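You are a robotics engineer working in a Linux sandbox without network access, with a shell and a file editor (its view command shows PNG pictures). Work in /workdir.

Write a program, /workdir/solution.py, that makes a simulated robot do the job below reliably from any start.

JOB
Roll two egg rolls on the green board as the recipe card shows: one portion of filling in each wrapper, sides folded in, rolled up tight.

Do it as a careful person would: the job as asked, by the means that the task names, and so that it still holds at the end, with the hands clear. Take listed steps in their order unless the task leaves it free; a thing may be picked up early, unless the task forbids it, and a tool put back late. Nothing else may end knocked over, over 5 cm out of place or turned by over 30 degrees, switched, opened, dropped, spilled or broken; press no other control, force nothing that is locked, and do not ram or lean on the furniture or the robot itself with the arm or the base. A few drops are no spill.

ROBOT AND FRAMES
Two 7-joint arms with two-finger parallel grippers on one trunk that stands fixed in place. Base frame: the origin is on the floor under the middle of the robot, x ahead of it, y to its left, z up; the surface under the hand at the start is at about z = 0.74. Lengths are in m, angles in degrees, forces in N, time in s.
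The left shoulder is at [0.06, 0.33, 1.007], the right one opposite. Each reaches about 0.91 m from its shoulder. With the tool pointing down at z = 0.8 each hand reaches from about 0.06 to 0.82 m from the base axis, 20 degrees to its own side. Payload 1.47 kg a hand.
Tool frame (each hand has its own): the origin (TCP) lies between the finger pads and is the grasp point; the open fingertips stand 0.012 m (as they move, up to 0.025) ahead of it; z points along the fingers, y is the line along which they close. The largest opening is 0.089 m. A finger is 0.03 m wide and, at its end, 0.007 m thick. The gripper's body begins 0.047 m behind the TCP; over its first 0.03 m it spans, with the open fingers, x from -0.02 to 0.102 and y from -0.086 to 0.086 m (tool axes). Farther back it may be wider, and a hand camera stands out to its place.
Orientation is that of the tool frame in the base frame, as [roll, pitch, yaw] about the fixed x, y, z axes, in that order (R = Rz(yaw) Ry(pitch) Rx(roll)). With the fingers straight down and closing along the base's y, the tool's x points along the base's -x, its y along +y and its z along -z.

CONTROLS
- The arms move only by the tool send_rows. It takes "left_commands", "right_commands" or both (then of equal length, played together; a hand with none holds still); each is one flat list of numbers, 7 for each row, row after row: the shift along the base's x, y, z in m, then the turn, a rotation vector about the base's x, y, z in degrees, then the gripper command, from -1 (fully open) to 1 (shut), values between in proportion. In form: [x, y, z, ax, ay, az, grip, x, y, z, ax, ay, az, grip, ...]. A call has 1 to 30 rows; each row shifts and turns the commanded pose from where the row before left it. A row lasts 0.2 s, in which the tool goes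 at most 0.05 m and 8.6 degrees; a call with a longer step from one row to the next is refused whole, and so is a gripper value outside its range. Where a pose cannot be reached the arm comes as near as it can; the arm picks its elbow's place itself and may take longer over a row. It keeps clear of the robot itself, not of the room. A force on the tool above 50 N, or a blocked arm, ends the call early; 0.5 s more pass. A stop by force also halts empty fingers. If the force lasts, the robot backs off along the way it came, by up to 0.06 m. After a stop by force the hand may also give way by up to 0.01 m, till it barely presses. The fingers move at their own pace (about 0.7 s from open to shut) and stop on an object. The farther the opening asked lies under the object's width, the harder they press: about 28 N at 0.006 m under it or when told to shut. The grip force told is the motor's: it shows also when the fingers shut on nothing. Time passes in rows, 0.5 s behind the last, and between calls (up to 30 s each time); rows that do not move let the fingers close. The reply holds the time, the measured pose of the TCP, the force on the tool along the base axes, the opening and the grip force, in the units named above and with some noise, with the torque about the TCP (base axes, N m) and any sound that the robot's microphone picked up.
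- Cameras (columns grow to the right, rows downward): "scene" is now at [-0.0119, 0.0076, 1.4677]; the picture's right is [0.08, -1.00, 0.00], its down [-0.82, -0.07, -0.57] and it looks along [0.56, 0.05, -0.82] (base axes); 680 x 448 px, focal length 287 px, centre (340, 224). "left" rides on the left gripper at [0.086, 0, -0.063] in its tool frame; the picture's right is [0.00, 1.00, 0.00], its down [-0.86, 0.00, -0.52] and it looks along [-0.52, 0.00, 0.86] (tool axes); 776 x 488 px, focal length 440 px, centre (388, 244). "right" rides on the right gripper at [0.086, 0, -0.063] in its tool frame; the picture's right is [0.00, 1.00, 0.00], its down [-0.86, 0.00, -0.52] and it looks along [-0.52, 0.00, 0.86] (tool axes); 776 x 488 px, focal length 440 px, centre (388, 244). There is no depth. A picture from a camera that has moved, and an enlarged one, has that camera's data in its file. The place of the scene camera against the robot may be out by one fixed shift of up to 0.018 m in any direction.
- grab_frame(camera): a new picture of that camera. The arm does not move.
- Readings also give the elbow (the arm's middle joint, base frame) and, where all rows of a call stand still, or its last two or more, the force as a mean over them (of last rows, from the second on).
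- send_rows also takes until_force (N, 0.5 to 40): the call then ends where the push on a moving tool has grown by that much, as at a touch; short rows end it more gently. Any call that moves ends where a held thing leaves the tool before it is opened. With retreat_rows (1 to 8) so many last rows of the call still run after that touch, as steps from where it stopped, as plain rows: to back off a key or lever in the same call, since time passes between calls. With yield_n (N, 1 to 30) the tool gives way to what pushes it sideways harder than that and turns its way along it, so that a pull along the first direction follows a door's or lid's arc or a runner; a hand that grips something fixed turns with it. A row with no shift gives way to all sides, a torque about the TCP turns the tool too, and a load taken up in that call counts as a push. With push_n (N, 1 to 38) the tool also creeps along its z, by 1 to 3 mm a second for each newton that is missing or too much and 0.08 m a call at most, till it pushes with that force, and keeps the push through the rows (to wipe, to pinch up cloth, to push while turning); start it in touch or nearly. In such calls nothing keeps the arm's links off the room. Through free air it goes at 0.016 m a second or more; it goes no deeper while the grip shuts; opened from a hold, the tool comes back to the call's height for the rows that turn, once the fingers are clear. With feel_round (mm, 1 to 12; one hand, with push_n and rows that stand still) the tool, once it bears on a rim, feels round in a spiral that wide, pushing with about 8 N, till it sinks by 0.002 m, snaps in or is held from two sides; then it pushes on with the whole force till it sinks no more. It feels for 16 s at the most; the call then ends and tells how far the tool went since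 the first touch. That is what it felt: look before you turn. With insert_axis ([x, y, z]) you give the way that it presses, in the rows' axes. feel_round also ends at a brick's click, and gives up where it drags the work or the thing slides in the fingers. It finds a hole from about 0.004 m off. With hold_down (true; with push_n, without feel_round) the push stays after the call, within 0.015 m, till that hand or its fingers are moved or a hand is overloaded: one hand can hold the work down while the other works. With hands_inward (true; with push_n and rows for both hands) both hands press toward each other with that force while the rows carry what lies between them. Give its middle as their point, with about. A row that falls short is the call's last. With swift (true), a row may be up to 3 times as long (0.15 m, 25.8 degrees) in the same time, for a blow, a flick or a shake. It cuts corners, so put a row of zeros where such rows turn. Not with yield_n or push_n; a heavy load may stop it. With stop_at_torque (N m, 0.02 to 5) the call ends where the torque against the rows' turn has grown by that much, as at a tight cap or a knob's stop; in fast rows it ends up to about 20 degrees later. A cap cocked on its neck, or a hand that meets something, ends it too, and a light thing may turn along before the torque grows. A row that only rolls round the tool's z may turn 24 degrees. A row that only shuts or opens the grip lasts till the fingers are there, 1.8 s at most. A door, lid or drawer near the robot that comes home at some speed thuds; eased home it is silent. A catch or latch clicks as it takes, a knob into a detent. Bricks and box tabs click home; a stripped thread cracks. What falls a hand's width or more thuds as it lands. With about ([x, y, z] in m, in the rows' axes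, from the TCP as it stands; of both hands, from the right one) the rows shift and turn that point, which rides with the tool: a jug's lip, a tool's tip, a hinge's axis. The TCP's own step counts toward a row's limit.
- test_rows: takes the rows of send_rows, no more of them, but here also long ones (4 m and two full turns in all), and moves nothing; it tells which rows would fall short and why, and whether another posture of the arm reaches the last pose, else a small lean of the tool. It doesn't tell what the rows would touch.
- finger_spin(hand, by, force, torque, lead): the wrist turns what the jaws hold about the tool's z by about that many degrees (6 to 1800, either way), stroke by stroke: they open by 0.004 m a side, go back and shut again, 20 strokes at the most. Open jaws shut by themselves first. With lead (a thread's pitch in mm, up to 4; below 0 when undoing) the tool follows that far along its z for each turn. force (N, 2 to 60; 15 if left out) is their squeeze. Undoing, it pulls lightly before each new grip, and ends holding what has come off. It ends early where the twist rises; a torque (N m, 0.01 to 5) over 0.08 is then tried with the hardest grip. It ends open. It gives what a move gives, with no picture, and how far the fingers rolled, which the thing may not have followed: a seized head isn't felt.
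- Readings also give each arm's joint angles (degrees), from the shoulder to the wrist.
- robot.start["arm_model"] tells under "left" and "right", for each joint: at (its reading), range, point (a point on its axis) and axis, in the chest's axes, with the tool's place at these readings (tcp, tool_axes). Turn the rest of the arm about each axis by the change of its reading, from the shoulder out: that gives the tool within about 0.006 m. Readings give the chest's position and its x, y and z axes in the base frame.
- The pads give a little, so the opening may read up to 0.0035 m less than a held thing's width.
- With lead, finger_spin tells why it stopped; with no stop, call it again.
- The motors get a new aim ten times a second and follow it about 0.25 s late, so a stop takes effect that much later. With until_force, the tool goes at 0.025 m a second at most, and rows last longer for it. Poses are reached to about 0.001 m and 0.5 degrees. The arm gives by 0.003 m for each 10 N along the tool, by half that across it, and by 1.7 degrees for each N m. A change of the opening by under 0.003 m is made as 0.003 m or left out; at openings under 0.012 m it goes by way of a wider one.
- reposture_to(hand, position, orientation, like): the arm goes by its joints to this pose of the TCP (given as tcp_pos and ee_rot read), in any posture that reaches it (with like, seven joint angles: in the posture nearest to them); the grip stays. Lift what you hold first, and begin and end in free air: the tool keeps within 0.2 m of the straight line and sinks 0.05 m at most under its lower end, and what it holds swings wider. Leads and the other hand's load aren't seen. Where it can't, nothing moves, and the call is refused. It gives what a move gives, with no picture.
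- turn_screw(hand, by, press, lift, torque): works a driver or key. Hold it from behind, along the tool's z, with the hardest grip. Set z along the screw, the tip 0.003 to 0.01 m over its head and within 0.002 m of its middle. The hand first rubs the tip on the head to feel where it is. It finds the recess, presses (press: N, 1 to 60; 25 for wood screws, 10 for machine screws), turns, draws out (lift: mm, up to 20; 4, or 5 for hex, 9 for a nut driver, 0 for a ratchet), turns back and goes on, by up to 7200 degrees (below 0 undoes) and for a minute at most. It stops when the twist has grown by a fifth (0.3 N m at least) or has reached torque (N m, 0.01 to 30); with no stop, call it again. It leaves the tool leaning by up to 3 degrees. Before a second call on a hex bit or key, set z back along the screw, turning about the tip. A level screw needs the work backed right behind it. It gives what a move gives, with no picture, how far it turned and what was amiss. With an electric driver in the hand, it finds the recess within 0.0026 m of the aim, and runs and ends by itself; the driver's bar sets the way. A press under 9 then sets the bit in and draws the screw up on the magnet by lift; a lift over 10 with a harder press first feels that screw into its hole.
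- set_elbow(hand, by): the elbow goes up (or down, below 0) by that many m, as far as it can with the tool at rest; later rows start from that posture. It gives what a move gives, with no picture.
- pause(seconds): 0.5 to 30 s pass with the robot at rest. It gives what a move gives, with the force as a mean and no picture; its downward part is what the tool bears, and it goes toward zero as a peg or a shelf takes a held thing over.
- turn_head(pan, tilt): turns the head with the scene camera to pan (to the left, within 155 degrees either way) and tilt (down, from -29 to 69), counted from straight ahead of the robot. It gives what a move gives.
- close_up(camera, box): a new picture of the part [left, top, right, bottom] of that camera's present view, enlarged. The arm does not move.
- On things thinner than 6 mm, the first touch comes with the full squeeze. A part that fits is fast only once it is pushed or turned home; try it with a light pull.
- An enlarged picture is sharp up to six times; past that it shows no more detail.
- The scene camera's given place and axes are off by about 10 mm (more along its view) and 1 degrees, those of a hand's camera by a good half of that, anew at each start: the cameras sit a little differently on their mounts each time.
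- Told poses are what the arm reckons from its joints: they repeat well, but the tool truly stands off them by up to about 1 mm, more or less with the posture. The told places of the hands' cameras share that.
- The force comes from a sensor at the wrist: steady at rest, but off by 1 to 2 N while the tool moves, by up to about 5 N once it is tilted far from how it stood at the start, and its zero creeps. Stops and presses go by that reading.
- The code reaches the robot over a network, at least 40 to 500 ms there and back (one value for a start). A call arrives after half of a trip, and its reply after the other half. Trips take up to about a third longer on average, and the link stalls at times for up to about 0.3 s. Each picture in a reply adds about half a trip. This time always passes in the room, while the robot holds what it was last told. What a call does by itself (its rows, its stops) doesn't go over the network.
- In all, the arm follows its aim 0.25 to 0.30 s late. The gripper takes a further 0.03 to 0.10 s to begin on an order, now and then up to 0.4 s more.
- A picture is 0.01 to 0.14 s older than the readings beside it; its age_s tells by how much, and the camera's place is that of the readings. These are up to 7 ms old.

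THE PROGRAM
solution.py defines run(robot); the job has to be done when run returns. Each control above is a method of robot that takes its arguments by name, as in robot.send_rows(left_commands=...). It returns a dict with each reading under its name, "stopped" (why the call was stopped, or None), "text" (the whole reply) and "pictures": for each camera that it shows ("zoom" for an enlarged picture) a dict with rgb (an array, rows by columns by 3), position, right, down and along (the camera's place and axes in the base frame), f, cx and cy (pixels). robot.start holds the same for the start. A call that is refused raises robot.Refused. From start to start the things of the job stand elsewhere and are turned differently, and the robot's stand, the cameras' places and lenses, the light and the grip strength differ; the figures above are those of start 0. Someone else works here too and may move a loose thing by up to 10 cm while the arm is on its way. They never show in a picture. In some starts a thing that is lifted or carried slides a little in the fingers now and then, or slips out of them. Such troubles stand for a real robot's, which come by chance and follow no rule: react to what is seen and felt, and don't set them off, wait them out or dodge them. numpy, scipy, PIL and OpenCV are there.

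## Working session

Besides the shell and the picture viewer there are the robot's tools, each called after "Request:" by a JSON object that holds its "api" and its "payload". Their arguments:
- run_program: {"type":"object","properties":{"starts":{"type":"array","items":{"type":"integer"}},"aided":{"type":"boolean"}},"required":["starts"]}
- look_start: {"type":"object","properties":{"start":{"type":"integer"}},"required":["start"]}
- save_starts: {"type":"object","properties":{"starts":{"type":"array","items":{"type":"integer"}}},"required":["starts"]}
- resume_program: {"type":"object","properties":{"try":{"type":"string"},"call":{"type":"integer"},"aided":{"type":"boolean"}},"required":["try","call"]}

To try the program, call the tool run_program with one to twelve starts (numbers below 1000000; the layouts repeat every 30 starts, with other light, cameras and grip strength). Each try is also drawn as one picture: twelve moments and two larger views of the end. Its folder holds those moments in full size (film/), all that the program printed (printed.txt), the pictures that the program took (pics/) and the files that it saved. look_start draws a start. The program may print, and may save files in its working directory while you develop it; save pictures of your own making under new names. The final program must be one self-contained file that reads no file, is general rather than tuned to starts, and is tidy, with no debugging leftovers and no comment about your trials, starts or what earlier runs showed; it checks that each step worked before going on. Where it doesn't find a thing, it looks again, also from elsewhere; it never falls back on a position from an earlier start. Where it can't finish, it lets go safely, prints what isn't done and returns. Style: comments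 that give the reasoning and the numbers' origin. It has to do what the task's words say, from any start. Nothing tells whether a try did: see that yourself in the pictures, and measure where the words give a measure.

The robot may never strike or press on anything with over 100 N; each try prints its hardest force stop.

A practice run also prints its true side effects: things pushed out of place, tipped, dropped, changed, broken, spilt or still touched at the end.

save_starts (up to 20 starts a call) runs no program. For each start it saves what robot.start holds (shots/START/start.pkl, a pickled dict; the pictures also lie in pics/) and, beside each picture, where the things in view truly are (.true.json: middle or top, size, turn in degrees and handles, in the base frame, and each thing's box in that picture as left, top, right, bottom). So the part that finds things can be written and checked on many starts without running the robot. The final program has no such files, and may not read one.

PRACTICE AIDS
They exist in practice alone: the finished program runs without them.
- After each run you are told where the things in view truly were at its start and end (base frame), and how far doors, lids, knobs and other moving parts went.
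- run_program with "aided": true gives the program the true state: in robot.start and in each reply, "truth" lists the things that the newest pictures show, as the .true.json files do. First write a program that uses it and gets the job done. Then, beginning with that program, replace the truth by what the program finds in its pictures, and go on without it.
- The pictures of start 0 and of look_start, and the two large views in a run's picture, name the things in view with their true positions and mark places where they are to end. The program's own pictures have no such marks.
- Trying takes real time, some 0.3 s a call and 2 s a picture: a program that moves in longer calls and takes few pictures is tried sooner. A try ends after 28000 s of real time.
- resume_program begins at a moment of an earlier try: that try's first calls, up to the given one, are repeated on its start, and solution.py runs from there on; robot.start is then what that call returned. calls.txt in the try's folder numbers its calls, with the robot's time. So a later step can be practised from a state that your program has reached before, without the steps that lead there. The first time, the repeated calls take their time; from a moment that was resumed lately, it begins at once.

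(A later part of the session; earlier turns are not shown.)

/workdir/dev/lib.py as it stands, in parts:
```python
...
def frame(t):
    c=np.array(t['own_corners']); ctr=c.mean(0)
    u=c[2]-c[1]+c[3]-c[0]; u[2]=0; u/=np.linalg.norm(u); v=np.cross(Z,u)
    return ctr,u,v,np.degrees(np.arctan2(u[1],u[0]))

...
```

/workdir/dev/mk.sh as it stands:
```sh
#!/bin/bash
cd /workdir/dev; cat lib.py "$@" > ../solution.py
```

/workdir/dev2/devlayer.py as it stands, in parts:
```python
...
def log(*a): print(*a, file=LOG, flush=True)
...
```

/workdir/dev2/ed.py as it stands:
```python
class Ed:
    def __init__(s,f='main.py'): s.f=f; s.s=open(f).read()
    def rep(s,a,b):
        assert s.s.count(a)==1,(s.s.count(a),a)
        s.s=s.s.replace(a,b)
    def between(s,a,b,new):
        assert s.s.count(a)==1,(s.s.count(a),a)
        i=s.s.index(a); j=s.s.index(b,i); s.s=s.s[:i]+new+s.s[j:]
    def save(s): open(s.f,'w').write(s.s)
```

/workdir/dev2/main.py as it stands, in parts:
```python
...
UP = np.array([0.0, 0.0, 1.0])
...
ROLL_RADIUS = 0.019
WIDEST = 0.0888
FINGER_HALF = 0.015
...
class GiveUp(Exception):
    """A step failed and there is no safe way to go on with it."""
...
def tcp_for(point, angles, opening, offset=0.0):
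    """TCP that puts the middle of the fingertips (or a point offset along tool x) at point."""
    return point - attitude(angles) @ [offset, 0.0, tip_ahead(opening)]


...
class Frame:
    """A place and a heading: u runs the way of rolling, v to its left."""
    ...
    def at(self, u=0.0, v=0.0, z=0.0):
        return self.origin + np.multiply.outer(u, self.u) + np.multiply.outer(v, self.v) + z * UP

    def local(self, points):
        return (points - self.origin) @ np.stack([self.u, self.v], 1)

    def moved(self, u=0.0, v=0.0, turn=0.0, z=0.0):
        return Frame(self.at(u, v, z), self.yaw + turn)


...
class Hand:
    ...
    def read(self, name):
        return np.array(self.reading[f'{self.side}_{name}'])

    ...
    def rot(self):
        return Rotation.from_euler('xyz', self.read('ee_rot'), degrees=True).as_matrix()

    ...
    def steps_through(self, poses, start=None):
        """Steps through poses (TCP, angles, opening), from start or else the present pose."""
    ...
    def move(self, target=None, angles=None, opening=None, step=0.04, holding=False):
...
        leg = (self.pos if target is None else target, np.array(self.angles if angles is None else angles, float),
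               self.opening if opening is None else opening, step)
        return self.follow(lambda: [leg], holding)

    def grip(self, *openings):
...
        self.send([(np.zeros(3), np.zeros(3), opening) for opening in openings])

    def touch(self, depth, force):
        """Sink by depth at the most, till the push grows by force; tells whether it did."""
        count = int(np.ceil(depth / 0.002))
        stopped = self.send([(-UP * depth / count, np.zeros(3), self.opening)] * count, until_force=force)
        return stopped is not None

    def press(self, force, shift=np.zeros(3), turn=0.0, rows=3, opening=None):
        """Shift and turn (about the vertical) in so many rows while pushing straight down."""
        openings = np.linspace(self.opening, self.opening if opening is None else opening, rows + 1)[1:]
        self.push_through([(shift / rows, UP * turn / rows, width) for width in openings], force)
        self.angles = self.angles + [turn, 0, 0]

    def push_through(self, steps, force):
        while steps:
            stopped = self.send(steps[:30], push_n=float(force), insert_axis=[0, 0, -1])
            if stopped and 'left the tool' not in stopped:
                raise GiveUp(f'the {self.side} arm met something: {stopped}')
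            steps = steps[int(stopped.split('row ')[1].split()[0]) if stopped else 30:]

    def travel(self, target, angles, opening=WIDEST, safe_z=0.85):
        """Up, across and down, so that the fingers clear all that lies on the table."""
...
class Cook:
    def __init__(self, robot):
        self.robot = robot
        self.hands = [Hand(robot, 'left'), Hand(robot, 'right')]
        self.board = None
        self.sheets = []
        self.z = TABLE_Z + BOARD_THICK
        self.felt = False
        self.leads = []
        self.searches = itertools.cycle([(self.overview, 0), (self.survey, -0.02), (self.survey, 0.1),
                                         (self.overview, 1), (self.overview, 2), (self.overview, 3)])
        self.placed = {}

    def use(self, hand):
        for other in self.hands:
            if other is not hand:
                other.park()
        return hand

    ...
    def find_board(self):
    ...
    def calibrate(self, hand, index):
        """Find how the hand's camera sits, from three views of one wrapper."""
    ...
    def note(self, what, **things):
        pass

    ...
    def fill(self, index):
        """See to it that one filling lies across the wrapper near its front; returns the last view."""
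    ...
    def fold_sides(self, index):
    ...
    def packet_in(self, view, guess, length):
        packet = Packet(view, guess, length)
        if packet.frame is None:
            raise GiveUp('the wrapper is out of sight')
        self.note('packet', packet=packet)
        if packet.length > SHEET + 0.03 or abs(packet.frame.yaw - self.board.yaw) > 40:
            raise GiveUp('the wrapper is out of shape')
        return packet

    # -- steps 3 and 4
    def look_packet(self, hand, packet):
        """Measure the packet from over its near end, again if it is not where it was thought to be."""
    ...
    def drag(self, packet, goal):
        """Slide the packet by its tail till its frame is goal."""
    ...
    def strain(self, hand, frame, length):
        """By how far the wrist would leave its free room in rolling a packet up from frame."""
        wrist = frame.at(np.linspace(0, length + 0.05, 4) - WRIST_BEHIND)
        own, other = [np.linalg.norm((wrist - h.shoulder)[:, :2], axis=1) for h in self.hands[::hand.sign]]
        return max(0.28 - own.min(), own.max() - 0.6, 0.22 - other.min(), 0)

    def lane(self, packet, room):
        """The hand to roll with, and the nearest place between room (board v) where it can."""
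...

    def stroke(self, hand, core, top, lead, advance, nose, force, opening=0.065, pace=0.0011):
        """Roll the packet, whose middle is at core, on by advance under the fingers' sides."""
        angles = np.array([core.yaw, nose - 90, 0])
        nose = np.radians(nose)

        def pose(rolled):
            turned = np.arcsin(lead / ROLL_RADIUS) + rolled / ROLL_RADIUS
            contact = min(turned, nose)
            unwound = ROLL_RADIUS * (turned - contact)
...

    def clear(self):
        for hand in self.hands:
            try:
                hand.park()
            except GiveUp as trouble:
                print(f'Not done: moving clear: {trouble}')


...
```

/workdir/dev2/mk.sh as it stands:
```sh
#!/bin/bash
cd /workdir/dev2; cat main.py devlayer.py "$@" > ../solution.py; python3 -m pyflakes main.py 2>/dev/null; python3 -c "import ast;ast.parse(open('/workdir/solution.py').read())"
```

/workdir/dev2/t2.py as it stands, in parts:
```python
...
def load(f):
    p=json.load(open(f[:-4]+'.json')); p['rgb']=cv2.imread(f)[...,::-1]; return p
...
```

```bash
cd /workdir/dev2; cat > side.py <<'E'
import sys,re,glob,numpy as np
for d in sorted(glob.glob('/workdir/runs/%s_*'%sys.argv[1]),key=lambda x:int(x.split('start')[1])):
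    cur=[];hand='';out=''
    for l in open(d+'/log.txt'):
        if l.startswith('stroke'):
            m=re.search(r'F (\S+) (\S+) (\S+) .* side (\S+)',l); cur.append([float(x) for x in m.groups()]); continue
        if l.startswith('free'): hand=l.split()[2][0]
        if l.startswith('=='): out+='\n'+d.split('start')[1]+l.strip()[3:]+' '
        if l.startswith('abort'): ab='!'
        if l.startswith('packet'):
            if cur:
                c=np.array(cur); out+='%s s%+d v%+.1f%s W%s | '%(hand,np.mean(c[:,3])*1000,c[:,1].mean(),ab,re.search(r' W 0.(\S+)',l)[1])
            cur=[];ab=''
    print(out,end='')
E
python3 side.py 036
```

```text
0R l s+10 v+0.5 W135 | l s+12 v-0.8 W134 | l s+22 v+1.8! W136 | l s+18 v+0.4 W132 | 
0L r s-3 v-0.0! W124 | r s-10 v-0.3 W122 | r s-2 v-0.8 W125 | 
1R l s+0 v-0.1 W121 | l s-3 v-0.0 W122 | l s+2 v+0.5! W124 | l s-4 v-0.6 W122 | 
1L l s+3 v+1.8! W124 | l s+1 v+1.0! W124 | l s+1 v+1.6 W125 | l s+11 v+2.0 W128 | 
2R l s+5 v+1.3 W116 | l s+0 v+0.7 W125 | l s-12 v-0.6 W125 | 
2L l s+2 v+0.6! W120 | l s+9 v+0.8 W120 | l s+6 v+0.2 W122 | 
4R l s+5 v+2.0! W122 | l s+14 v+1.0! W123 | l s+5 v+0.6 W124 | l s+2 v+1.5! W123 | l s+0 v+0.6! W124 | 
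4L l s+3 v-0.1 W122 | l s+0 v+0.9 W129 | l s-4 v+0.5 W120 | 
6R l s+5 v+0.2! W119 | l s+3 v+0.7 W120 | l s-3 v+0.5! W122 | l s-3 v+0.2! W122 | l s-8 v+0.4! W122 | 
6L r s-6 v-1.6 W120 | r s-2 v+0.7 W120 | l s+13 v+1.4! W120 | l s+9 v+1.0! W122 | l s+17 v+1.5! W126 | 
7R l s+4 v+0.7! W127 | l s+8 v+1.5 W125 | l s+4 v+0.3 W120 | 
7L r s-7 v-1.6! W107 | r s-12 v-0.8 W122 | r s+3 v+2.1 W135 | r s-1 v+1.6 W129 | 
8R l s+6 v-0.2! W122 | l s+3 v-0.4 W122 | l s+1 v+0.3 W118 | 
8L r s-10 v+0.1 W128 | r s-4 v+1.6 W129 | r s-1 v-0.1 W128 | 
9R r s+2 v-1.9 W122 | r s-13 v+0.0! W125 | r s+9 v-0.9 W132 | r s-12 v-1.8! W132 | r s+4 v+1.0 W132 | 
9L 
10R l s-5 v+1.2! W109 | l s+11 v+0.3! W108 | l s-6 v+2.2 W124 | l s-1 v+1.2 W124 | l s+0 v+0.8 W122 | 
10L r s-7 v-1.5! W114 | r s-8 v-1.6! W112 | r s+0 v-1.6! W112 | r s+13 v-0.3! W116 | r s+22 v-0.9! W115 | 
12R l s+12 v+0.5 W116 | l s-3 v-0.4 W120 | l s+0 v+0.9! W120 | l s+3 v+1.3! W122 | l s-3 v+0.6! W122 | 
12L r s-6 v-0.2 W118 | r s+0 v+2.0 W124 | r s+0 v+0.0! W124 | r s+7 v+1.4 W128 | 
13R l s+5 v+0.5! W120 | l s+5 v+1.7 W124 | l s-4 v+0.7! W124 | l s-6 v-1.1 W126 | 
13L r s-4 v-0.9 W118 | r s+1 v+1.1 W119 | r s-2 v-0.7 W122 | 
14R l s-5 v+2.1 W130 | l s-8 v-1.5 W136 | l s+1 v+0.5 W141 | 
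14L r s-6 v-1.1! W116 | r s-3 v-0.7 W120 | r s-2 v-0.9! W123 | r s-3 v-0.5! W124 | r s+0 v-0.2 W120 | 
```

```bash
cd /workdir/dev2; sed -n 322,350p main.py; cp main.py main_v2.py; cat > /tmp/e.py <<'E'
import sys; sys.path.insert(0,'/workdir/dev2')
from ed import Ed
e=Ed()
e.between("    def stroke(self, hand, core, top","    def clear(self):",'''    def stroke(self, hand, core, top, lead, advance, noses, force, opening=0.065, pace=0.0011):
        """Roll the packet, whose middle is at core, on by advance under the fingers' sides.

        Returns how far it was rolled, and how far it may have slid on the board meanwhile.
        """
        def pose(rolled):
            nose = np.radians(np.interp(rolled, [0, advance], noses))
            angles = np.array([core.yaw, np.degrees(nose) - 90, 0])
            turned = np.arcsin(lead / ROLL_RADIUS) + rolled / ROLL_RADIUS
            contact = min(turned, nose)
            unwound = ROLL_RADIUS * (turned - contact)
            tip = core.at(rolled + ROLL_RADIUS * np.sin(contact) + unwound * np.cos(nose), 0,
                          top + ROLL_RADIUS * (np.cos(contact) - 1) - unwound * np.sin(nose))
            return tcp_for(tip, angles, opening, -FINGER_HALF), angles, opening

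        poses = [pose(rolled) for rolled in np.linspace(0, advance, int(advance / pace) + 2)]
        steps = hand.steps_through(poses[1:], poses[0])
        angles = poses[0][1]
        hand.travel(tcp_for(core.at(lead, 0, 0.068), angles, WIDEST, -FINGER_HALF), angles, safe_z=self.z + 0.085)
        hand.grip(WIDEST, WIDEST, WIDEST)
        free = hand.read('contact_force')
        self.note('free', hand=hand)

        def height():
            return (hand.tip - FINGER_HALF * hand.rot[:, 0])[2] - self.z

        hand.move(poses[0][0], opening=opening, step=0.006)
        hand.touch(height() - 0.016, 2.5)
        if height() > 0.02:
            hand.press(force + free[2], rows=4)
        done = sliding = slid = 0
        while done < len(steps):
            push = hand.read('contact_force') - free
            self.note('stroke', hand=hand, frame=core, height=height())
            sliding = sliding + 1 if -push @ core.u > 0.37 * max(push[2], 3) else 0
            slid += 0.006 * sliding
            if height() < (0.01 if done else 0.02) or sliding == 2:
                self.note('abort', done=done, sliding=sliding)
                break
            hand.push_through(steps[done:done + 8], force + free[2])
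            done += 8
        else:
            self.note('stroke', hand=hand, frame=core, height=height())
        hand.angles = poses[min(done, len(steps))][1]
        hand.move(hand.pos + 0.016 * UP, step=0.002)
        return advance * min(done / len(steps), 1), slid

    def line_up(self, packet, room):
        """Slide the packet to where a hand can roll it; returns that hand and the packet."""
        hand, goal = self.lane(packet, room)
        self.note('lane', hand=hand, frame=goal, length=packet.length)
        if self.strain(hand, goal, packet.length) > 0.06:
            raise GiveUp('there is no room on the board where a hand can roll it')
        self.drag(packet, goal)
        return hand, self.look_packet(self.use(hand), packet)

    def roll_up(self, packet, room):
        hand, packet = self.line_up(packet, room)
        bias, seam = 0.0, packet.length
        for _ in range(9):
            far = self.board.local(packet.frame.at(packet.length))[0]
            if seam > 0.07 and (far > 0.115 or self.strain(hand, packet.frame, packet.length) > 0.07):
                hand, packet = self.line_up(packet, room)
                seam = packet.length
            edge = packet.frame.at(seam)
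            rolled, slid = self.next_stroke(hand, packet, seam, bias)
            packet.frame, packet.length = packet.frame.moved(u=rolled / 2), packet.length - rolled / 2
            packet = self.look_packet(hand, packet)
            before, seam = seam, packet.frame.local(edge)[0] + slid
            if packet.length > 0.072 or seam > packet.length - 0.012:
                seam = packet.length
            self.note('seam', seam=round(seam, 3))
            if seam < packet.length / 2 + 0.01:
                return
            if before - seam > 0.025:
                bias = 0.0
            else:
                # Fingers set too far back shove the roll at once; too far ahead, they lose it later.
                bias = np.clip(bias + (0.007 if rolled < 0.03 else -0.004), -0.006, 0.014)
        raise GiveUp('the roll would not close')

    def next_stroke(self, hand, packet, seam, bias):
        if packet.pink is not None and len(packet.pink) > 200:
            core = np.percentile(packet.pink[:, 0], 95) - 0.011
            return self.stroke(hand, packet.frame.moved(u=core + bias), 0.036, -0.003, 0.066, (4, 14), 12)
        core = 0.026
        return self.stroke(hand, packet.frame.moved(u=core + bias), 0.048, 0.002, min(0.076, seam - core + 0.004), (14, 14), 12)

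    def work(self):
        self.find_board()
        self.calibrate(self.hands[0], 1)
        self.calibrate(self.hands[1], 0)
        self.board = Frame((self.sheets[0].origin + self.sheets[1].origin) / 2, self.sheets[0].yaw)
        self.fill(1)
        room = (-0.185, np.clip(-0.045 - self.board.origin[1], -0.175, -0.12))
        for index in (0, 1):
            try:
                self.roll_up(self.fold_sides(index), room)
            except GiveUp as trouble:
                print(f'Not done: the {("right", "left")[index]} roll: {trouble}')
            room = (self.taken + 0.165, 0.185)

''')
e.rep("""            raise GiveUp('the wrapper is out of shape')
""","""            raise GiveUp('the wrapper is out of shape')
        self.taken = self.board.local(packet.frame.at(np.array([0, packet.length])))[:, 1].max()
""")
e.rep("""        self.placed = {}
""","""        self.placed = {}
        self.taken = -0.07
""")
e.save()
E
python3 /tmp/e.py; python3 undef.py main.py
cat > x_b.py <<'E'
class X(DevCook):
    def __init__(s, robot):
        super().__init__(robot)
        rng = np.random.default_rng(int(np.array(robot.start['pictures']['scene']['rgb']).sum()) + 5)
        g, n = rng.permutation(3), rng.permutation(3)
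        s.P = [dict(gap=[.021, .027, .034][g[i]], nose=[11, 16, 21][n[i]]) for i in range(2)]
    def front_gap(s, index): return s.P[index]['gap']
    def roll_up(s, packet, room):
        s.p = s.P[s.index]; s.strokes = 0; log('PARAMS', s.p)
        return super().roll_up(packet, room)
    def next_stroke(s, hand, packet, seam, bias):
        p = s.p; s.strokes += 1
        if s.strokes > 5: raise GiveUp('stroke limit')
        if packet.pink is not None and len(packet.pink) > 200 and packet.length > 0.185:
            core = np.percentile(packet.pink[:, 0], 95) - 0.011
            log('STROKE flip %.3f bias %.3f' % (core, bias))
            return s.stroke(hand, packet.frame.moved(u=core + bias), 0.036, -0.002, 0.064, (4, 15), 12)
        core = 0.026
        advance = min(0.076, seam - core + 0.004)
        log('STROKE on %.3f bias %.3f' % (advance, bias))
        return s.stroke(hand, packet.frame.moved(u=core + bias), 0.048, 0.002, advance, (p['nose'],) * 2, 12)
COOK = X
E
./mk.sh x_b.py; python3 - <<'E'
import pickle,glob,numpy as np
for s in [0,1,2,3,4,5,6,7,8,9,10,11,12,13,14]:
    try: st=pickle.load(open('/workdir/shots/%d/start.pkl'%s,'rb'))
    except Exception as e: print(s,e); continue
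    rng=np.random.default_rng(int(np.array(st['pictures']['scene']['rgb']).sum())+5)
    g,n=rng.permutation(3),rng.permutation(3); print(s,list(zip(g[:2],n[:2])))
E
```

```text
                poses += [tuple(a + (b - a) * t for a, b in zip(start, end))
                          for t in np.linspace(0, 1, count + 1)[len(poses) == 1:]]
            stopped = self.send(self.steps_through(poses[1:]))
            target, angles, _ = poses[-1]
            self.angles = min((pose[1] for pose in poses), key=self.turn_to)
            # Coming off something soft also reads as the loss of a held thing.
            if stopped and 'left the tool' not in stopped:
                raise GiveUp(f'the {self.side} arm met something: {stopped}')
            if stopped and holding:
                return False
            if not stopped and np.linalg.norm(target - self.pos) < 0.004 and self.turn_to(angles) < 3:
                self.angles = angles
                return True
        raise GiveUp(f'the {self.side} arm does not reach {np.round(target, 3)}')

    def turn_to(self, angles):
        return np.degrees(Rotation.from_matrix(attitude(angles) @ self.rot.T).magnitude())

    def move(self, target=None, angles=None, opening=None, step=0.04, holding=False):
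        """Go straight to a pose; what is left out stays as it is."""
        leg = (self.pos if target is None else target, np.array(self.angles if angles is None else angles, float),
               self.opening if opening is None else opening, step)
        return self.follow(lambda: [leg], holding)

    def grip(self, *openings):
        """Stand still and go through these openings, one a row."""
        self.send([(np.zeros(3), np.zeros(3), opening) for opening in openings])

    def touch(self, depth, force):
undefined set()
attrs set()
unused {'run', '__init__', '_'}
0 [(np.int64(2), np.int64(2)), (np.int64(1), np.int64(1))]
1 [(np.int64(0), np.int64(2)), (np.int64(1), np.int64(0))]
2 [(np.int64(2), np.int64(1)), (np.int64(0), np.int64(0))]
3 [(np.int64(2), np.int64(2)), (np.int64(1), np.int64(0))]
4 [(np.int64(2), np.int64(2)), (np.int64(1), np.int64(1))]
5 [(np.int64(2), np.int64(1)), (np.int64(0), np.int64(0))]
6 [(np.int64(0), np.int64(0)), (np.int64(1), np.int64(2))]
7 [(np.int64(1), np.int64(1)), (np.int64(2), np.int64(0))]
8 [(np.int64(0), np.int64(2)), (np.int64(2), np.int64(1))]
9 [(np.int64(1), np.int64(0)), (np.int64(0), np.int64(2))]
10 [(np.int64(1), np.int64(2)), (np.int64(0), np.int64(1))]
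11 [(np.int64(2), np.int64(0)), (np.int64(1), np.int64(2))]
12 [(np.int64(0), np.int64(0)), (np.int64(1), np.int64(2))]
13 [(np.int64(2), np.int64(0)), (np.int64(1), np.int64(1))]
14 [(np.int64(2), np.int64(2)), (np.int64(1), np.int64(1))]
```

Request:
{"api": "run_program", "payload": {"starts": [30,31,32,33,35,36,38,39,40,41,42,43], "aided": true}}

```text
start 30: the program ran to its end; ended at 621 s after 365 calls; force stops 0; side effects: none; picture: runs/037_start30/film.png
truly, at the start (base frame, m): square wrapper middle [0.513, 0.282, 0.753], its own corners [[0.416, 0.399, 0.753], [0.396, 0.185, 0.753], [0.61, 0.165, 0.753], [0.63, 0.379, 0.753]], 100% lying open; square wrapper middle [0.489, 0.033, 0.753], its own corners [[0.392, 0.15, 0.753], [0.372, -0.064, 0.753], [0.586, -0.084, 0.753], [0.606, 0.13, 0.753]], 100% lying open; pork filling portion middle [0.545, -0.25, 0.756], turned -67.0 degrees; pork filling portion middle [0.609, -0.223, 0.756], turned -67.0 degrees; green rolling board middle [0.501, 0.157, 0.746], turned -95.0 degrees; square filling dish middle [0.577, -0.236, 0.746], turned -67.0 degrees; recipe card middle [0.799, 0.079, 0.873], turned -89.0 degrees; mini egg roll middle [0.56, -0.51, 0.757], turned 0.0 degrees; mini egg roll middle [0.44, -0.51, 0.757], turned 0.0 degrees; mini egg roll middle [0.56, -0.562, 0.757], turned 0.0 degrees; mini egg roll middle [0.44, -0.562, 0.757], turned 0.0 degrees; small baking sheet middle [0.5, -0.588, 0.745], turned -90.0 degrees; mini egg roll middle [0.56, -0.614, 0.757], turned 0.0 degrees; mini egg roll middle [0.44, -0.614, 0.757], turned 0.0 degrees; mini egg roll middle [0.56, -0.666, 0.757], turned 0.0 degrees
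truly, at the end (base frame, m): square wrapper middle [0.582, 0.198, 0.772], its own corners [[0.602, 0.245, 0.773], [0.599, 0.16, 0.773], [0.593, 0.202, 0.755], [0.592, 0.204, 0.755]], 12% lying open; square wrapper middle [0.585, -0.027, 0.772], its own corners [[0.592, 0.002, 0.792], [0.598, -0.053, 0.781], [0.601, -0.029, 0.755], [0.596, -0.033, 0.757]], 12% lying open; pork filling portion middle [0.584, 0.198, 0.776], turned -89.0 degrees; mini egg roll middle [0.44, -0.51, 0.757], turned 0.0 degrees; mini egg roll middle [0.44, -0.562, 0.757], turned 0.0 degrees; mini egg roll middle [0.44, -0.614, 0.757], turned 0.0 degrees; mini egg roll middle [0.44, -0.666, 0.757], turned 0.0 degrees; small baking sheet middle [0.5, -0.588, 0.745], turned -90.0 degrees; mini egg roll middle [0.56, -0.51, 0.757], turned 0.0 degrees; rack leg middle [0.43, -0.8, 0.783], turned -90.0 degrees; mini egg roll middle [0.56, -0.562, 0.757], turned 0.0 degrees; mini egg roll middle [0.56, -0.614, 0.757], turned 0.0 degrees; mini egg roll middle [0.56, -0.666, 0.757], turned 0.0 degrees; rack leg middle [0.43, -0.84, 0.783], turned -90.0 degrees

start 31: the program ran to its end; ended at 244 s after 114 calls; force stops 0; side effects: none; picture: runs/037_start31/film.png
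truly, at the start (base frame, m): square wrapper middle [0.609, 0.299, 0.753], its own corners [[0.51, 0.414, 0.753], [0.494, 0.2, 0.753], [0.709, 0.184, 0.753], [0.724, 0.399, 0.753]], 100% lying open; square wrapper middle [0.591, 0.05, 0.753], its own corners [[0.492, 0.165, 0.753], [0.476, -0.05, 0.753], [0.691, -0.065, 0.753], [0.706, 0.149, 0.753]], 100% lying open; pork filling portion middle [0.604, -0.251, 0.756], turned -98.0 degrees; pork filling portion middle [0.673, -0.26, 0.756], turned -98.0 degrees; green rolling board middle [0.6, 0.175, 0.746], turned -94.0 degrees; square filling dish middle [0.639, -0.255, 0.746], turned -98.0 degrees; mini egg roll middle [0.54, -0.51, 0.757], turned 0.0 degrees; mini egg roll middle [0.54, -0.562, 0.757], turned 0.0 degrees; mini egg roll middle [0.66, -0.51, 0.757], turned 0.0 degrees; mini egg roll middle [0.66, -0.562, 0.757], turned 0.0 degrees; mini egg roll middle [0.54, -0.614, 0.757], turned 0.0 degrees
truly, at the end (base frame, m): square wrapper middle [0.609, 0.299, 0.753], its own corners [[0.51, 0.414, 0.753], [0.494, 0.2, 0.753], [0.709, 0.184, 0.753], [0.724, 0.399, 0.753]], 100% lying open; square wrapper middle [0.591, 0.05, 0.753], its own corners [[0.492, 0.165, 0.753], [0.476, -0.05, 0.753], [0.691, -0.065, 0.753], [0.706, 0.149, 0.753]], 100% lying open; pork filling portion middle [0.513, 0.057, 0.765], turned -96.0 degrees; pork filling portion middle [0.512, 0.058, 0.788], turned -96.0 degrees; mini egg roll middle [0.54, -0.51, 0.757], turned 0.0 degrees; mini egg roll middle [0.54, -0.562, 0.757], turned 0.0 degrees; mini egg roll middle [0.54, -0.614, 0.757], turned 0.0 degrees; small baking sheet middle [0.6, -0.588, 0.745], turned -90.0 degrees
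Not done: no filling in sight

start 32: the program ran to its end; ended at 162 s after 71 calls; force stops 0; side effects: none; picture: runs/037_start32/film.png
truly, at the start (base frame, m): square wrapper middle [0.566, 0.341, 0.753], its own corners [[0.456, 0.447, 0.753], [0.46, 0.232, 0.753], [0.675, 0.236, 0.753], [0.671, 0.451, 0.753]], 100% lying open; square wrapper middle [0.571, 0.091, 0.753], its own corners [[0.461, 0.197, 0.753], [0.465, -0.018, 0.753], [0.68, -0.014, 0.753], [0.676, 0.201, 0.753]], 100% lying open; pork filling portion middle [0.496, -0.155, 0.756], turned -91.0 degrees; pork filling portion middle [0.566, -0.156, 0.756], turned -91.0 degrees; square filling dish middle [0.531, -0.155, 0.746], turned -91.0 degrees; mini egg roll middle [0.49, -0.41, 0.757], turned 0.0 degrees; green rolling board middle [0.568, 0.216, 0.746], turned -89.0 degrees; mini egg roll middle [0.61, -0.41, 0.757], turned 0.0 degrees; mini egg roll middle [0.49, -0.462, 0.757], turned 0.0 degrees; mini egg roll middle [0.61, -0.462, 0.757], turned 0.0 degrees; small baking sheet middle [0.55, -0.488, 0.745], turned -90.0 degrees
truly, at the end (base frame, m): square wrapper middle [0.566, 0.341, 0.753], its own corners [[0.456, 0.447, 0.753], [0.46, 0.232, 0.753], [0.675, 0.236, 0.753], [0.671, 0.451, 0.753]], 100% lying open; square wrapper middle [0.571, 0.091, 0.753], its own corners [[0.461, 0.197, 0.753], [0.465, -0.018, 0.753], [0.68, -0.014, 0.753], [0.676, 0.201, 0.753]], 100% lying open; pork filling portion middle [0.49, -0.002, 0.765], turned -83.0 degrees; pork filling portion middle [0.482, 0.094, 0.765], turned -87.0 degrees; mini egg roll middle [0.49, -0.514, 0.757], turned 0.0 degrees; mini egg roll middle [0.49, -0.462, 0.757],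 turned 0.0 degrees; mini egg roll middle [0.49, -0.41, 0.757], turned 0.0 degrees; small baking sheet middle [0.55, -0.488, 0.745], turned -90.0 degrees; mini egg roll middle [0.61, -0.514, 0.757], turned 0.0 degrees; mini egg roll middle [0.61, -0.462, 0.757], turned 0.0 degrees; mini egg roll middle [0.61, -0.41, 0.757], turned 0.0 degrees
Not done: no filling in sight

start 33: the program ran to its end; ended at 716 s after 405 calls; force stops 0; side effects: none; picture: runs/037_start33/film.png
truly, at the start (base frame, m): square wrapper middle [0.618, 0.304, 0.753], its own corners [[0.522, 0.422, 0.753], [0.5, 0.208, 0.753], [0.714, 0.186, 0.753], [0.735, 0.4, 0.753]], 100% lying open; square wrapper middle [0.593, 0.055, 0.753], its own corners [[0.497, 0.173, 0.753], [0.475, -0.041, 0.753], [0.689, -0.062, 0.753], [0.711, 0.152, 0.753]], 100% lying open; pork filling portion middle [0.544, -0.242, 0.756], turned -59.0 degrees; pork filling portion middle [0.604, -0.207, 0.756], turned -59.0 degrees; square filling dish middle [0.574, -0.225, 0.746], turned -59.0 degrees; green rolling board middle [0.605, 0.18, 0.746], turned -96.0 degrees; mini egg roll middle [0.54, -0.46, 0.757], turned 0.0 degrees; mini egg roll middle [0.66, -0.46, 0.757], turned 0.0 degrees; mini egg roll middle [0.54, -0.512, 0.757], turned 0.0 degrees; mini egg roll middle [0.66, -0.512, 0.757], turned 0.0 degrees; small baking sheet middle [0.6, -0.538, 0.745], turned -90.0 degrees
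truly, at the end (base frame, m): square wrapper middle [0.715, 0.207, 0.771], its own corners [[0.725, 0.255, 0.77], [0.755, 0.153, 0.769], [0.722, 0.205, 0.754], [0.72, 0.206, 0.756]], 14% lying open; square wrapper middle [0.698, -0.022, 0.771], its own corners [[0.733, 0.004, 0.772], [0.713, -0.061, 0.766], [0.689, -0.022, 0.753], [0.693, -0.011, 0.753]], 17% lying open; mini egg roll middle [0.54, -0.512, 0.757], turned 0.0 degrees; mini egg roll middle [0.54, -0.564, 0.757], turned 0.0 degrees; mini egg roll middle [0.54, -0.46, 0.757], turned 0.0 degrees; mini egg roll middle [0.54, -0.616, 0.757], turned 0.0 degrees; rack leg middle [0.53, -0.75, 0.783], turned -90.0 degrees; small baking sheet middle [0.6, -0.538, 0.745], turned -90.0 degrees; rack leg middle [0.53, -0.79, 0.783], turned -90.0 degrees
Not done: the right roll: stroke limit

start 35: the program ran to its end; ended at 649 s after 401 calls; force stops 0; side effects: none; picture: runs/037_start35/film.png
truly, at the start (base frame, m): square wrapper middle [0.566, 0.349, 0.753], its own corners [[0.462, 0.46, 0.753], [0.456, 0.245, 0.753], [0.671, 0.238, 0.753], [0.677, 0.453, 0.753]], 100% lying open; square wrapper middle [0.559, 0.099, 0.753], its own corners [[0.455, 0.21, 0.753], [0.448, -0.005, 0.753], [0.663, -0.011, 0.753], [0.67, 0.203, 0.753]], 100% lying open; pork filling portion middle [0.538, -0.165, 0.756], turned -112.0 degrees; pork filling portion middle [0.603, -0.191, 0.756], turned -112.0 degrees; green rolling board middle [0.563, 0.224, 0.746], turned -92.0 degrees; square filling dish middle [0.571, -0.178, 0.746], turned -112.0 degrees
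truly, at the end (base frame, m): square wrapper middle [0.619, 0.253, 0.768], its own corners [[0.598, 0.265, 0.786], [0.62, 0.215, 0.786], [0.666, 0.273, 0.754], [0.658, 0.288, 0.763]], 20% lying open; square wrapper middle [0.658, 0.038, 0.77], its own corners [[0.685, 0.086, 0.768], [0.667, -0.038, 0.763], [0.663, 0.041, 0.754], [0.663, 0.04, 0.756]], 15% lying open; mini egg roll middle [0.54, -0.512, 0.757], turned 0.0 degrees; mini egg roll middle [0.54, -0.564, 0.757], turned 0.0 degrees; mini egg roll middle [0.54, -0.46, 0.757], turned 0.0 degrees; mini egg roll middle [0.54, -0.616, 0.757], turned 0.0 degrees; rack leg middle [0.53, -0.75, 0.783], turned -90.0 degrees; small baking sheet middle [0.6, -0.538, 0.745], turned -90.0 degrees; rack leg middle [0.53, -0.79, 0.783], turned -90.0 degrees
Not done: the left roll: stroke limit

start 36: the program ran to its end; ended at 688 s after 362 calls; force stops 0; side effects: none; picture: runs/037_start36/film.png
truly, at the start (base frame, m): square wrapper middle [0.513, 0.287, 0.753], its own corners [[0.407, 0.396, 0.753], [0.405, 0.181, 0.753], [0.62, 0.179, 0.753], [0.622, 0.394, 0.753]], 100% lying open; square wrapper middle [0.511, 0.037, 0.753], its own corners [[0.405, 0.146, 0.753], [0.403, -0.069, 0.753], [0.618, -0.071, 0.753], [0.62, 0.144, 0.753]], 100% lying open; pork filling portion middle [0.472, -0.218, 0.756], turned -96.0 degrees; pork filling portion middle [0.541, -0.226, 0.756], turned -96.0 degrees; green rolling board middle [0.512, 0.162, 0.746], turned -91.0 degrees; square filling dish middle [0.506, -0.222, 0.746], turned -96.0 degrees; mini egg roll middle [0.49, -0.46, 0.757], turned 0.0 degrees; mini egg roll middle [0.61, -0.46, 0.757], turned 0.0 degrees; mini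 egg roll middle [0.49, -0.512, 0.757], turned 0.0 degrees; recipe card middle [0.888, 0.175, 0.873], turned -99.0 degrees
truly, at the end (base frame, m): square wrapper middle [0.607, 0.206, 0.77], its own corners [[0.617, 0.254, 0.759], [0.631, 0.133, 0.755], [0.601, 0.21, 0.753], [0.599, 0.208, 0.756]], 15% lying open; square wrapper middle [0.607, -0.024, 0.772], its own corners [[0.628, 0.006, 0.78], [0.618, -0.079, 0.774], [0.622, -0.023, 0.755], [0.621, -0.002, 0.758]], 13% lying open; pork filling portion middle [0.611, 0.202, 0.771], turned -82.0 degrees; mini egg roll middle [0.49, -0.512, 0.757], turned 0.0 degrees; mini egg roll middle [0.49, -0.564, 0.757], turned 0.0 degrees; mini egg roll middle [0.49, -0.46, 0.757], turned 0.0 degrees; mini egg roll middle [0.49, -0.616, 0.757], turned 0.0 degrees; small baking sheet middle [0.55, -0.538, 0.745], turned -90.0 degrees; mini egg roll middle [0.61, -0.512, 0.757], turned 0.0 degrees; mini egg roll middle [0.61, -0.564, 0.757], turned 0.0 degrees; mini egg roll middle [0.61, -0.46, 0.757], turned 0.0 degrees; mini egg roll middle [0.61, -0.616, 0.757], turned 0.0 degrees

start 38: the program ran to its end; ended at 840 s after 384 calls; force stops 0; side effects: none; picture: runs/037_start38/film.png
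truly, at the start (base frame, m): square wrapper middle [0.484, 0.233, 0.753], its own corners [[0.365, 0.327, 0.753], [0.389, 0.114, 0.753], [0.603, 0.139, 0.753], [0.578, 0.352, 0.753]], 100% lying open; square wrapper middle [0.512, -0.015, 0.753], its own corners [[0.393, 0.079, 0.753], [0.418, -0.135, 0.753], [0.632, -0.11, 0.753], [0.607, 0.104, 0.753]], 100% lying open; pork filling portion middle [0.384, -0.321, 0.756], turned -89.0 degrees; pork filling portion middle [0.454, -0.32, 0.756], turned -89.0 degrees; square filling dish middle [0.419, -0.321, 0.746], turned -89.0 degrees; green rolling board middle [0.498, 0.109, 0.746], turned -83.0 degrees; mini egg roll middle [0.44, -0.56, 0.757], turned 0.0 degrees; mini egg roll middle [0.56, -0.56, 0.757], turned 0.0 degrees; mini egg roll middle [0.44, -0.612, 0.757], turned 0.0 degrees; mini egg roll middle [0.56, -0.612, 0.757], turned 0.0 degrees; small baking sheet middle [0.5, -0.638, 0.745], turned -90.0 degrees
truly, at the end (base frame, m): square wrapper middle [0.59, 0.241, 0.771], its own corners [[0.596, 0.279, 0.763], [0.612, 0.19, 0.762], [0.598, 0.245, 0.755], [0.594, 0.248, 0.755]], 13% lying open; square wrapper middle [0.582, -0.035, 0.771], its own corners [[0.592, -0.013, 0.786], [0.604, -0.09, 0.775], [0.601, -0.038, 0.755], [0.597, -0.046, 0.757]], 12% lying open; pork filling portion middle [0.595, 0.241, 0.774], turned -73.0 degrees; mini egg roll middle [0.44, -0.56, 0.757], turned 0.0 degrees; mini egg roll middle [0.44, -0.612, 0.757], turned 0.0 degrees; mini egg roll middle [0.44, -0.664, 0.757], turned 0.0 degrees; mini egg roll middle [0.44, -0.716, 0.757], turned 0.0 degrees; small baking sheet middle [0.5, -0.638, 0.745], turned -90.0 degrees; square filling dish middle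 [0.419, -0.321, 0.746], turned -89.0 degrees; mini egg roll middle [0.56, -0.56, 0.757], turned 0.0 degrees; mini egg roll middle [0.56, -0.612, 0.757], turned 0.0 degrees; mini egg roll middle [0.56, -0.664, 0.757], turned 0.0 degrees; rack leg middle [0.43, -0.85, 0.783], turned -90.0 degrees; mini egg roll middle [0.56, -0.716, 0.757], turned 0.0 degrees
Not done: the right roll: stroke limit

start 39: the program ran to its end; ended at 309 s after 157 calls; force stops 0; side effects: none; picture: runs/037_start39/film.png
truly, at the start (base frame, m): square wrapper middle [0.516, 0.345, 0.753], its own corners [[0.425, 0.467, 0.753], [0.394, 0.255, 0.753], [0.607, 0.223, 0.753], [0.638, 0.436, 0.753]], 100% lying open; square wrapper middle [0.48, 0.098, 0.753], its own corners [[0.389, 0.22, 0.753], [0.358, 0.007, 0.753], [0.57, -0.024, 0.753], [0.602, 0.189, 0.753]], 100% lying open; pork filling portion middle [0.513, -0.214, 0.756], turned -110.0 degrees; pork filling portion middle [0.579, -0.238, 0.756], turned -110.0 degrees; green rolling board middle [0.498, 0.222, 0.746], turned -98.0 degrees; square filling dish middle [0.546, -0.226, 0.746], turned -110.0 degrees; mini egg roll middle [0.44, -0.46, 0.757], turned 0.0 degrees; recipe card middle [0.828, 0.166, 0.873], turned -83.0 degrees; mini egg roll middle [0.56, -0.46, 0.757], turned 0.0 degrees; mini egg roll middle [0.44, -0.512, 0.757], turned 0.0 degrees; mini egg roll middle [0.56, -0.512, 0.757], turned 0.0 degrees; small baking sheet middle [0.5, -0.538, 0.745], turned -90.0 degrees
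truly, at the end (base frame, m): square wrapper middle [0.516, 0.345, 0.753], its own corners [[0.425, 0.467, 0.753], [0.394, 0.255, 0.753], [0.607, 0.223, 0.753], [0.638, 0.436, 0.753]], 100% lying open; square wrapper middle [0.48, 0.098, 0.753], its own corners [[0.389, 0.22, 0.753], [0.358, 0.007, 0.753], [0.57, -0.024, 0.753], [0.602, 0.189, 0.753]], 100% lying open; pork filling portion middle [0.408, 0.11, 0.765], turned -99.0 degrees; pork filling portion middle [0.408, 0.108, 0.788], turned -99.0 degrees; mini egg roll middle [0.44, -0.512, 0.757], turned 0.0 degrees; mini egg roll middle [0.44, -0.564, 0.757], turned 0.0 degrees; mini egg roll middle [0.44, -0.46, 0.757], turned 0.0 degrees; mini egg roll middle [0.44, -0.616, 0.757], turned 0.0 degrees; small baking sheet middle [0.5, -0.538, 0.745], turned -90.0 degrees; mini egg roll middle [0.56, -0.512, 0.757], turned 0.0 degrees; mini egg roll middle [0.56, -0.564, 0.757], turned 0.0 degrees; mini egg roll middle [0.56, -0.46, 0.757], turned 0.0 degrees; mini egg roll middle [0.56, -0.616, 0.757], turned 0.0 degrees
Not done: the filling would not stay in its place

start 40: the program ran to its end; ended at 585 s after 439 calls; force stops 0; side effects: none; picture: runs/037_start40/film.png
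truly, at the start (base frame, m): square wrapper middle [0.398, 0.272, 0.753], its own corners [[0.299, 0.388, 0.753], [0.283, 0.173, 0.753], [0.497, 0.156, 0.753], [0.514, 0.371, 0.753]], 100% lying open; square wrapper middle [0.379, 0.023, 0.753], its own corners [[0.28, 0.138, 0.753], [0.263, -0.076, 0.753], [0.477, -0.093, 0.753], [0.494, 0.122, 0.753]], 100% lying open; pork filling portion middle [0.452, -0.261, 0.756], turned -84.0 degrees; pork filling portion middle [0.522, -0.254, 0.756], turned -84.0 degrees; green rolling board middle [0.388, 0.147, 0.746], turned -94.0 degrees; recipe card middle [0.693, 0.191, 0.873], turned -86.0 degrees; square filling dish middle [0.487, -0.257, 0.746], turned -84.0 degrees
truly, at the end (base frame, m): square wrapper middle [0.369, 0.189, 0.758], its own corners [[0.266, 0.195, 0.799], [0.287, 0.143, 0.784], [0.472, 0.215, 0.755], [0.47, 0.196, 0.756]], 50% lying open; square wrapper middle [0.35, -0.022, 0.758], its own corners [[0.251, 0.012, 0.799], [0.257, -0.042, 0.801], [0.456, -0.026, 0.755], [0.446, -0.047, 0.757]], 49% lying open; pork filling portion middle [0.29, 0.174, 0.765], turned -80.0 degrees; pork filling portion middle [0.264, -0.012, 0.765], turned -94.0 degrees; mini egg roll middle [0.34, -0.51, 0.757], turned 0.0 degrees; mini egg roll middle [0.34, -0.562, 0.757], turned 0.0 degrees; mini egg roll middle [0.34, -0.614, 0.757], turned 0.0 degrees; mini egg roll middle [0.34, -0.666, 0.757], turned 0.0 degrees; small baking sheet middle [0.4, -0.588, 0.745], turned -90.0 degrees; mini egg roll middle [0.46, -0.51, 0.757], turned 0.0 degrees; mini egg roll middle [0.46, -0.562, 0.757], turned 0.0 degrees; mini egg roll middle [0.46, -0.614, 0.757], turned 0.0 degrees; mini egg roll middle [0.46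, -0.666, 0.757], turned 0.0 degrees; leg block middle [0.33, -0.86, 0.75], turned -90.0 degrees; square filling dish middle [0.487, -0.257, 0.746], turned -84.0 degrees
Not done: the right roll: stroke limit
Not done: the left roll: stroke limit

start 41: the program ran to its end; ended at 726 s after 427 calls; force stops 0; side effects: none; picture: runs/037_start41/film.png
truly, at the start (base frame, m): square wrapper middle [0.516, 0.208, 0.753], its own corners [[0.398, 0.303, 0.753], [0.421, 0.089, 0.753], [0.634, 0.112, 0.753], [0.612, 0.326, 0.753]], 100% lying open; square wrapper middle [0.542, -0.041, 0.753], its own corners [[0.424, 0.055, 0.753], [0.447, -0.159, 0.753], [0.661, -0.137, 0.753], [0.638, 0.077, 0.753]], 100% lying open; pork filling portion middle [0.483, -0.33, 0.756], turned -68.0 degrees; pork filling portion middle [0.548, -0.304, 0.756], turned -68.0 degrees; green rolling board middle [0.529, 0.083, 0.746], turned -84.0 degrees; square filling dish middle [0.516, -0.317, 0.746], turned -68.0 degrees; mini egg roll middle [0.49, -0.56, 0.757], turned 0.0 degrees
truly, at the end (base frame, m): square wrapper middle [0.57, 0.248, 0.771], its own corners [[0.575, 0.289, 0.773], [0.597, 0.224, 0.777], [0.594, 0.261, 0.756], [0.582, 0.278, 0.759]], 13% lying open; square wrapper middle [0.646, -0.031, 0.772], its own corners [[0.659, -0.006, 0.781], [0.663, -0.065, 0.779], [0.658, -0.027, 0.755], [0.651, -0.004, 0.756]], 12% lying open; mini egg roll middle [0.49, -0.56, 0.757], turned 0.0 degrees; mini egg roll middle [0.49, -0.612, 0.757], turned 0.0 degrees; mini egg roll middle [0.49, -0.664, 0.757], turned 0.0 degrees; mini egg roll middle [0.49, -0.716, 0.757], turned 0.0 degrees; small baking sheet middle [0.55, -0.638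, 0.745], turned -90.0 degrees; square filling dish middle [0.516, -0.317, 0.746], turned -68.0 degrees; mini egg roll middle [0.61, -0.56, 0.757], turned 0.0 degrees; mini egg roll middle [0.61, -0.612, 0.757], turned 0.0 degrees
Not done: the left roll: stroke limit

start 42: the program ran to its end; ended at 723 s after 414 calls; force stops 0; side effects: none; picture: runs/037_start42/film.png
truly, at the start (base frame, m): square wrapper middle [0.423, 0.152, 0.753], its own corners [[0.317, 0.261, 0.753], [0.315, 0.046, 0.753], [0.53, 0.044, 0.753], [0.532, 0.259, 0.753]], 100% lying open; square wrapper middle [0.421, -0.098, 0.753], its own corners [[0.314, 0.011, 0.753], [0.312, -0.204, 0.753], [0.527, -0.206, 0.753], [0.529, 0.009, 0.753]], 100% lying open; pork filling portion middle [0.373, -0.357, 0.756], turned -93.0 degrees; pork filling portion middle [0.442, -0.36, 0.756], turned -93.0 degrees; green rolling board middle [0.422, 0.027, 0.746], turned -91.0 degrees; mini egg roll middle [0.34, -0.662, 0.757], turned 0.0 degrees; mini egg roll middle [0.34, -0.714, 0.757], turned 0.0 degrees; mini egg roll middle [0.34, -0.61, 0.757], turned 0.0 degrees; mini egg roll middle [0.34, -0.766, 0.757], turned 0.0 degrees; small baking sheet middle [0.4, -0.688, 0.745], turned -90.0 degrees; recipe card middle [0.693, -0.072, 0.873], turned -89.0 degrees; mini egg roll middle [0.46, -0.662, 0.757], turned 0.0 degrees; mini egg roll middle [0.46, -0.714, 0.757], turned 0.0 degrees; rack leg middle [0.33, -0.9, 0.783], turned -90.0 degrees; mini egg roll middle [0.46, -0.61, 0.757], turned 0.0 degrees; mini egg roll middle [0.46, -0.766, 0.757], turned 0.0 degrees
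truly, at the end (base frame, m): square wrapper middle [0.496, 0.166, 0.772], its own corners [[0.495, 0.21, 0.788], [0.519, 0.146, 0.779], [0.513, 0.167, 0.755], [0.509, 0.171, 0.755]], 12% lying open; square wrapper middle [0.457, -0.115, 0.767], its own corners [[0.455, -0.053, 0.787], [0.424, -0.167, 0.774], [0.506, -0.127, 0.755], [0.505, -0.12, 0.766]], 21% lying open; pork filling portion middle [0.497, 0.164, 0.775], turned -74.0 degrees; mini egg roll middle [0.34, -0.61, 0.757], turned 0.0 degrees; mini egg roll middle [0.34, -0.662, 0.757], turned 0.0 degrees; mini egg roll middle [0.34, -0.714, 0.757], turned 0.0 degrees; mini egg roll middle [0.46, -0.61, 0.757], turned 0.0 degrees; small baking sheet middle [0.4, -0.688, 0.745], turned -90.0 degrees; mini egg roll middle [0.46, -0.662, 0.757], turned 0.0 degrees; square filling dish middle [0.408, -0.359, 0.746], turned -93.0 degrees; mini egg roll middle [0.34, -0.766, 0.757], turned 0.0 degrees; mini egg roll middle [0.46, -0.714, 0.757], turned 0.0 degrees; mini egg roll middle [0.46, -0.766, 0.757], turned 0.0 degrees; rack leg middle [0.33, -0.9, 0.783], turned -90.0 degrees
Not done: the right roll: stroke limit

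start 43: the program ran to its end; ended at 674 s after 393 calls; force stops 0; side effects: none; picture: runs/037_start43/film.png
truly, at the start (base frame, m): square wrapper middle [0.377, 0.298, 0.753], its own corners [[0.253, 0.386, 0.753], [0.29, 0.174, 0.753], [0.501, 0.211, 0.753], [0.465, 0.422, 0.753]], 100% lying open; square wrapper middle [0.42, 0.052, 0.753], its own corners [[0.296, 0.139, 0.753], [0.332, -0.072, 0.753], [0.544, -0.036, 0.753], [0.507, 0.176, 0.753]], 100% lying open; pork filling portion middle [0.419, -0.268, 0.756], turned -100.0 degrees; pork filling portion middle [0.488, -0.28, 0.756], turned -100.0 degrees; square filling dish middle [0.454, -0.274, 0.746], turned -100.0 degrees; green rolling board middle [0.399, 0.175, 0.746], turned -80.0 degrees; mini egg roll middle [0.34, -0.51, 0.757], turned 0.0 degrees; mini egg roll middle [0.46, -0.51, 0.757], turned 0.0 degrees; recipe card middle [0.705, 0.061, 0.873], turned -90.0 degrees; mini egg roll middle [0.34, -0.562, 0.757], turned 0.0 degrees
truly, at the end (base frame, m): square wrapper middle [0.452, 0.257, 0.771], its own corners [[0.446, 0.294, 0.79], [0.465, 0.242, 0.787], [0.476, 0.267, 0.755], [0.469, 0.267, 0.759]], 12% lying open; square wrapper middle [0.512, 0.013, 0.77], its own corners [[0.525, 0.035, 0.761], [0.537, -0.051, 0.759], [0.509, 0.007, 0.754], [0.508, 0.006, 0.755]], 15% lying open; pork filling portion middle [0.452, 0.253, 0.774], turned -71.0 degrees; mini egg roll middle [0.34, -0.51, 0.757], turned 0.0 degrees; mini egg roll middle [0.34, -0.562, 0.757], turned 0.0 degrees; mini egg roll middle [0.34, -0.614, 0.757], turned 0.0 degrees; mini egg roll middle [0.34, -0.666, 0.757], turned 0.0 degrees; small baking sheet middle [0.4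, -0.588, 0.745], turned -90.0 degrees; mini egg roll middle [0.46, -0.51, 0.757], turned 0.0 degrees; mini egg roll middle [0.46, -0.562, 0.757], turned 0.0 degrees; mini egg roll middle [0.46, -0.614, 0.757], turned 0.0 degrees; mini egg roll middle [0.46, -0.666, 0.757], turned 0.0 degrees; rack leg middle [0.33, -0.8, 0.783], turned -90.0 degrees; square filling dish middle [0.454, -0.274, 0.746], turned -100.0 degrees; leg block middle [0.33, -0.86, 0.75], turned -90.0 degrees
Not done: the left roll: stroke limit
```

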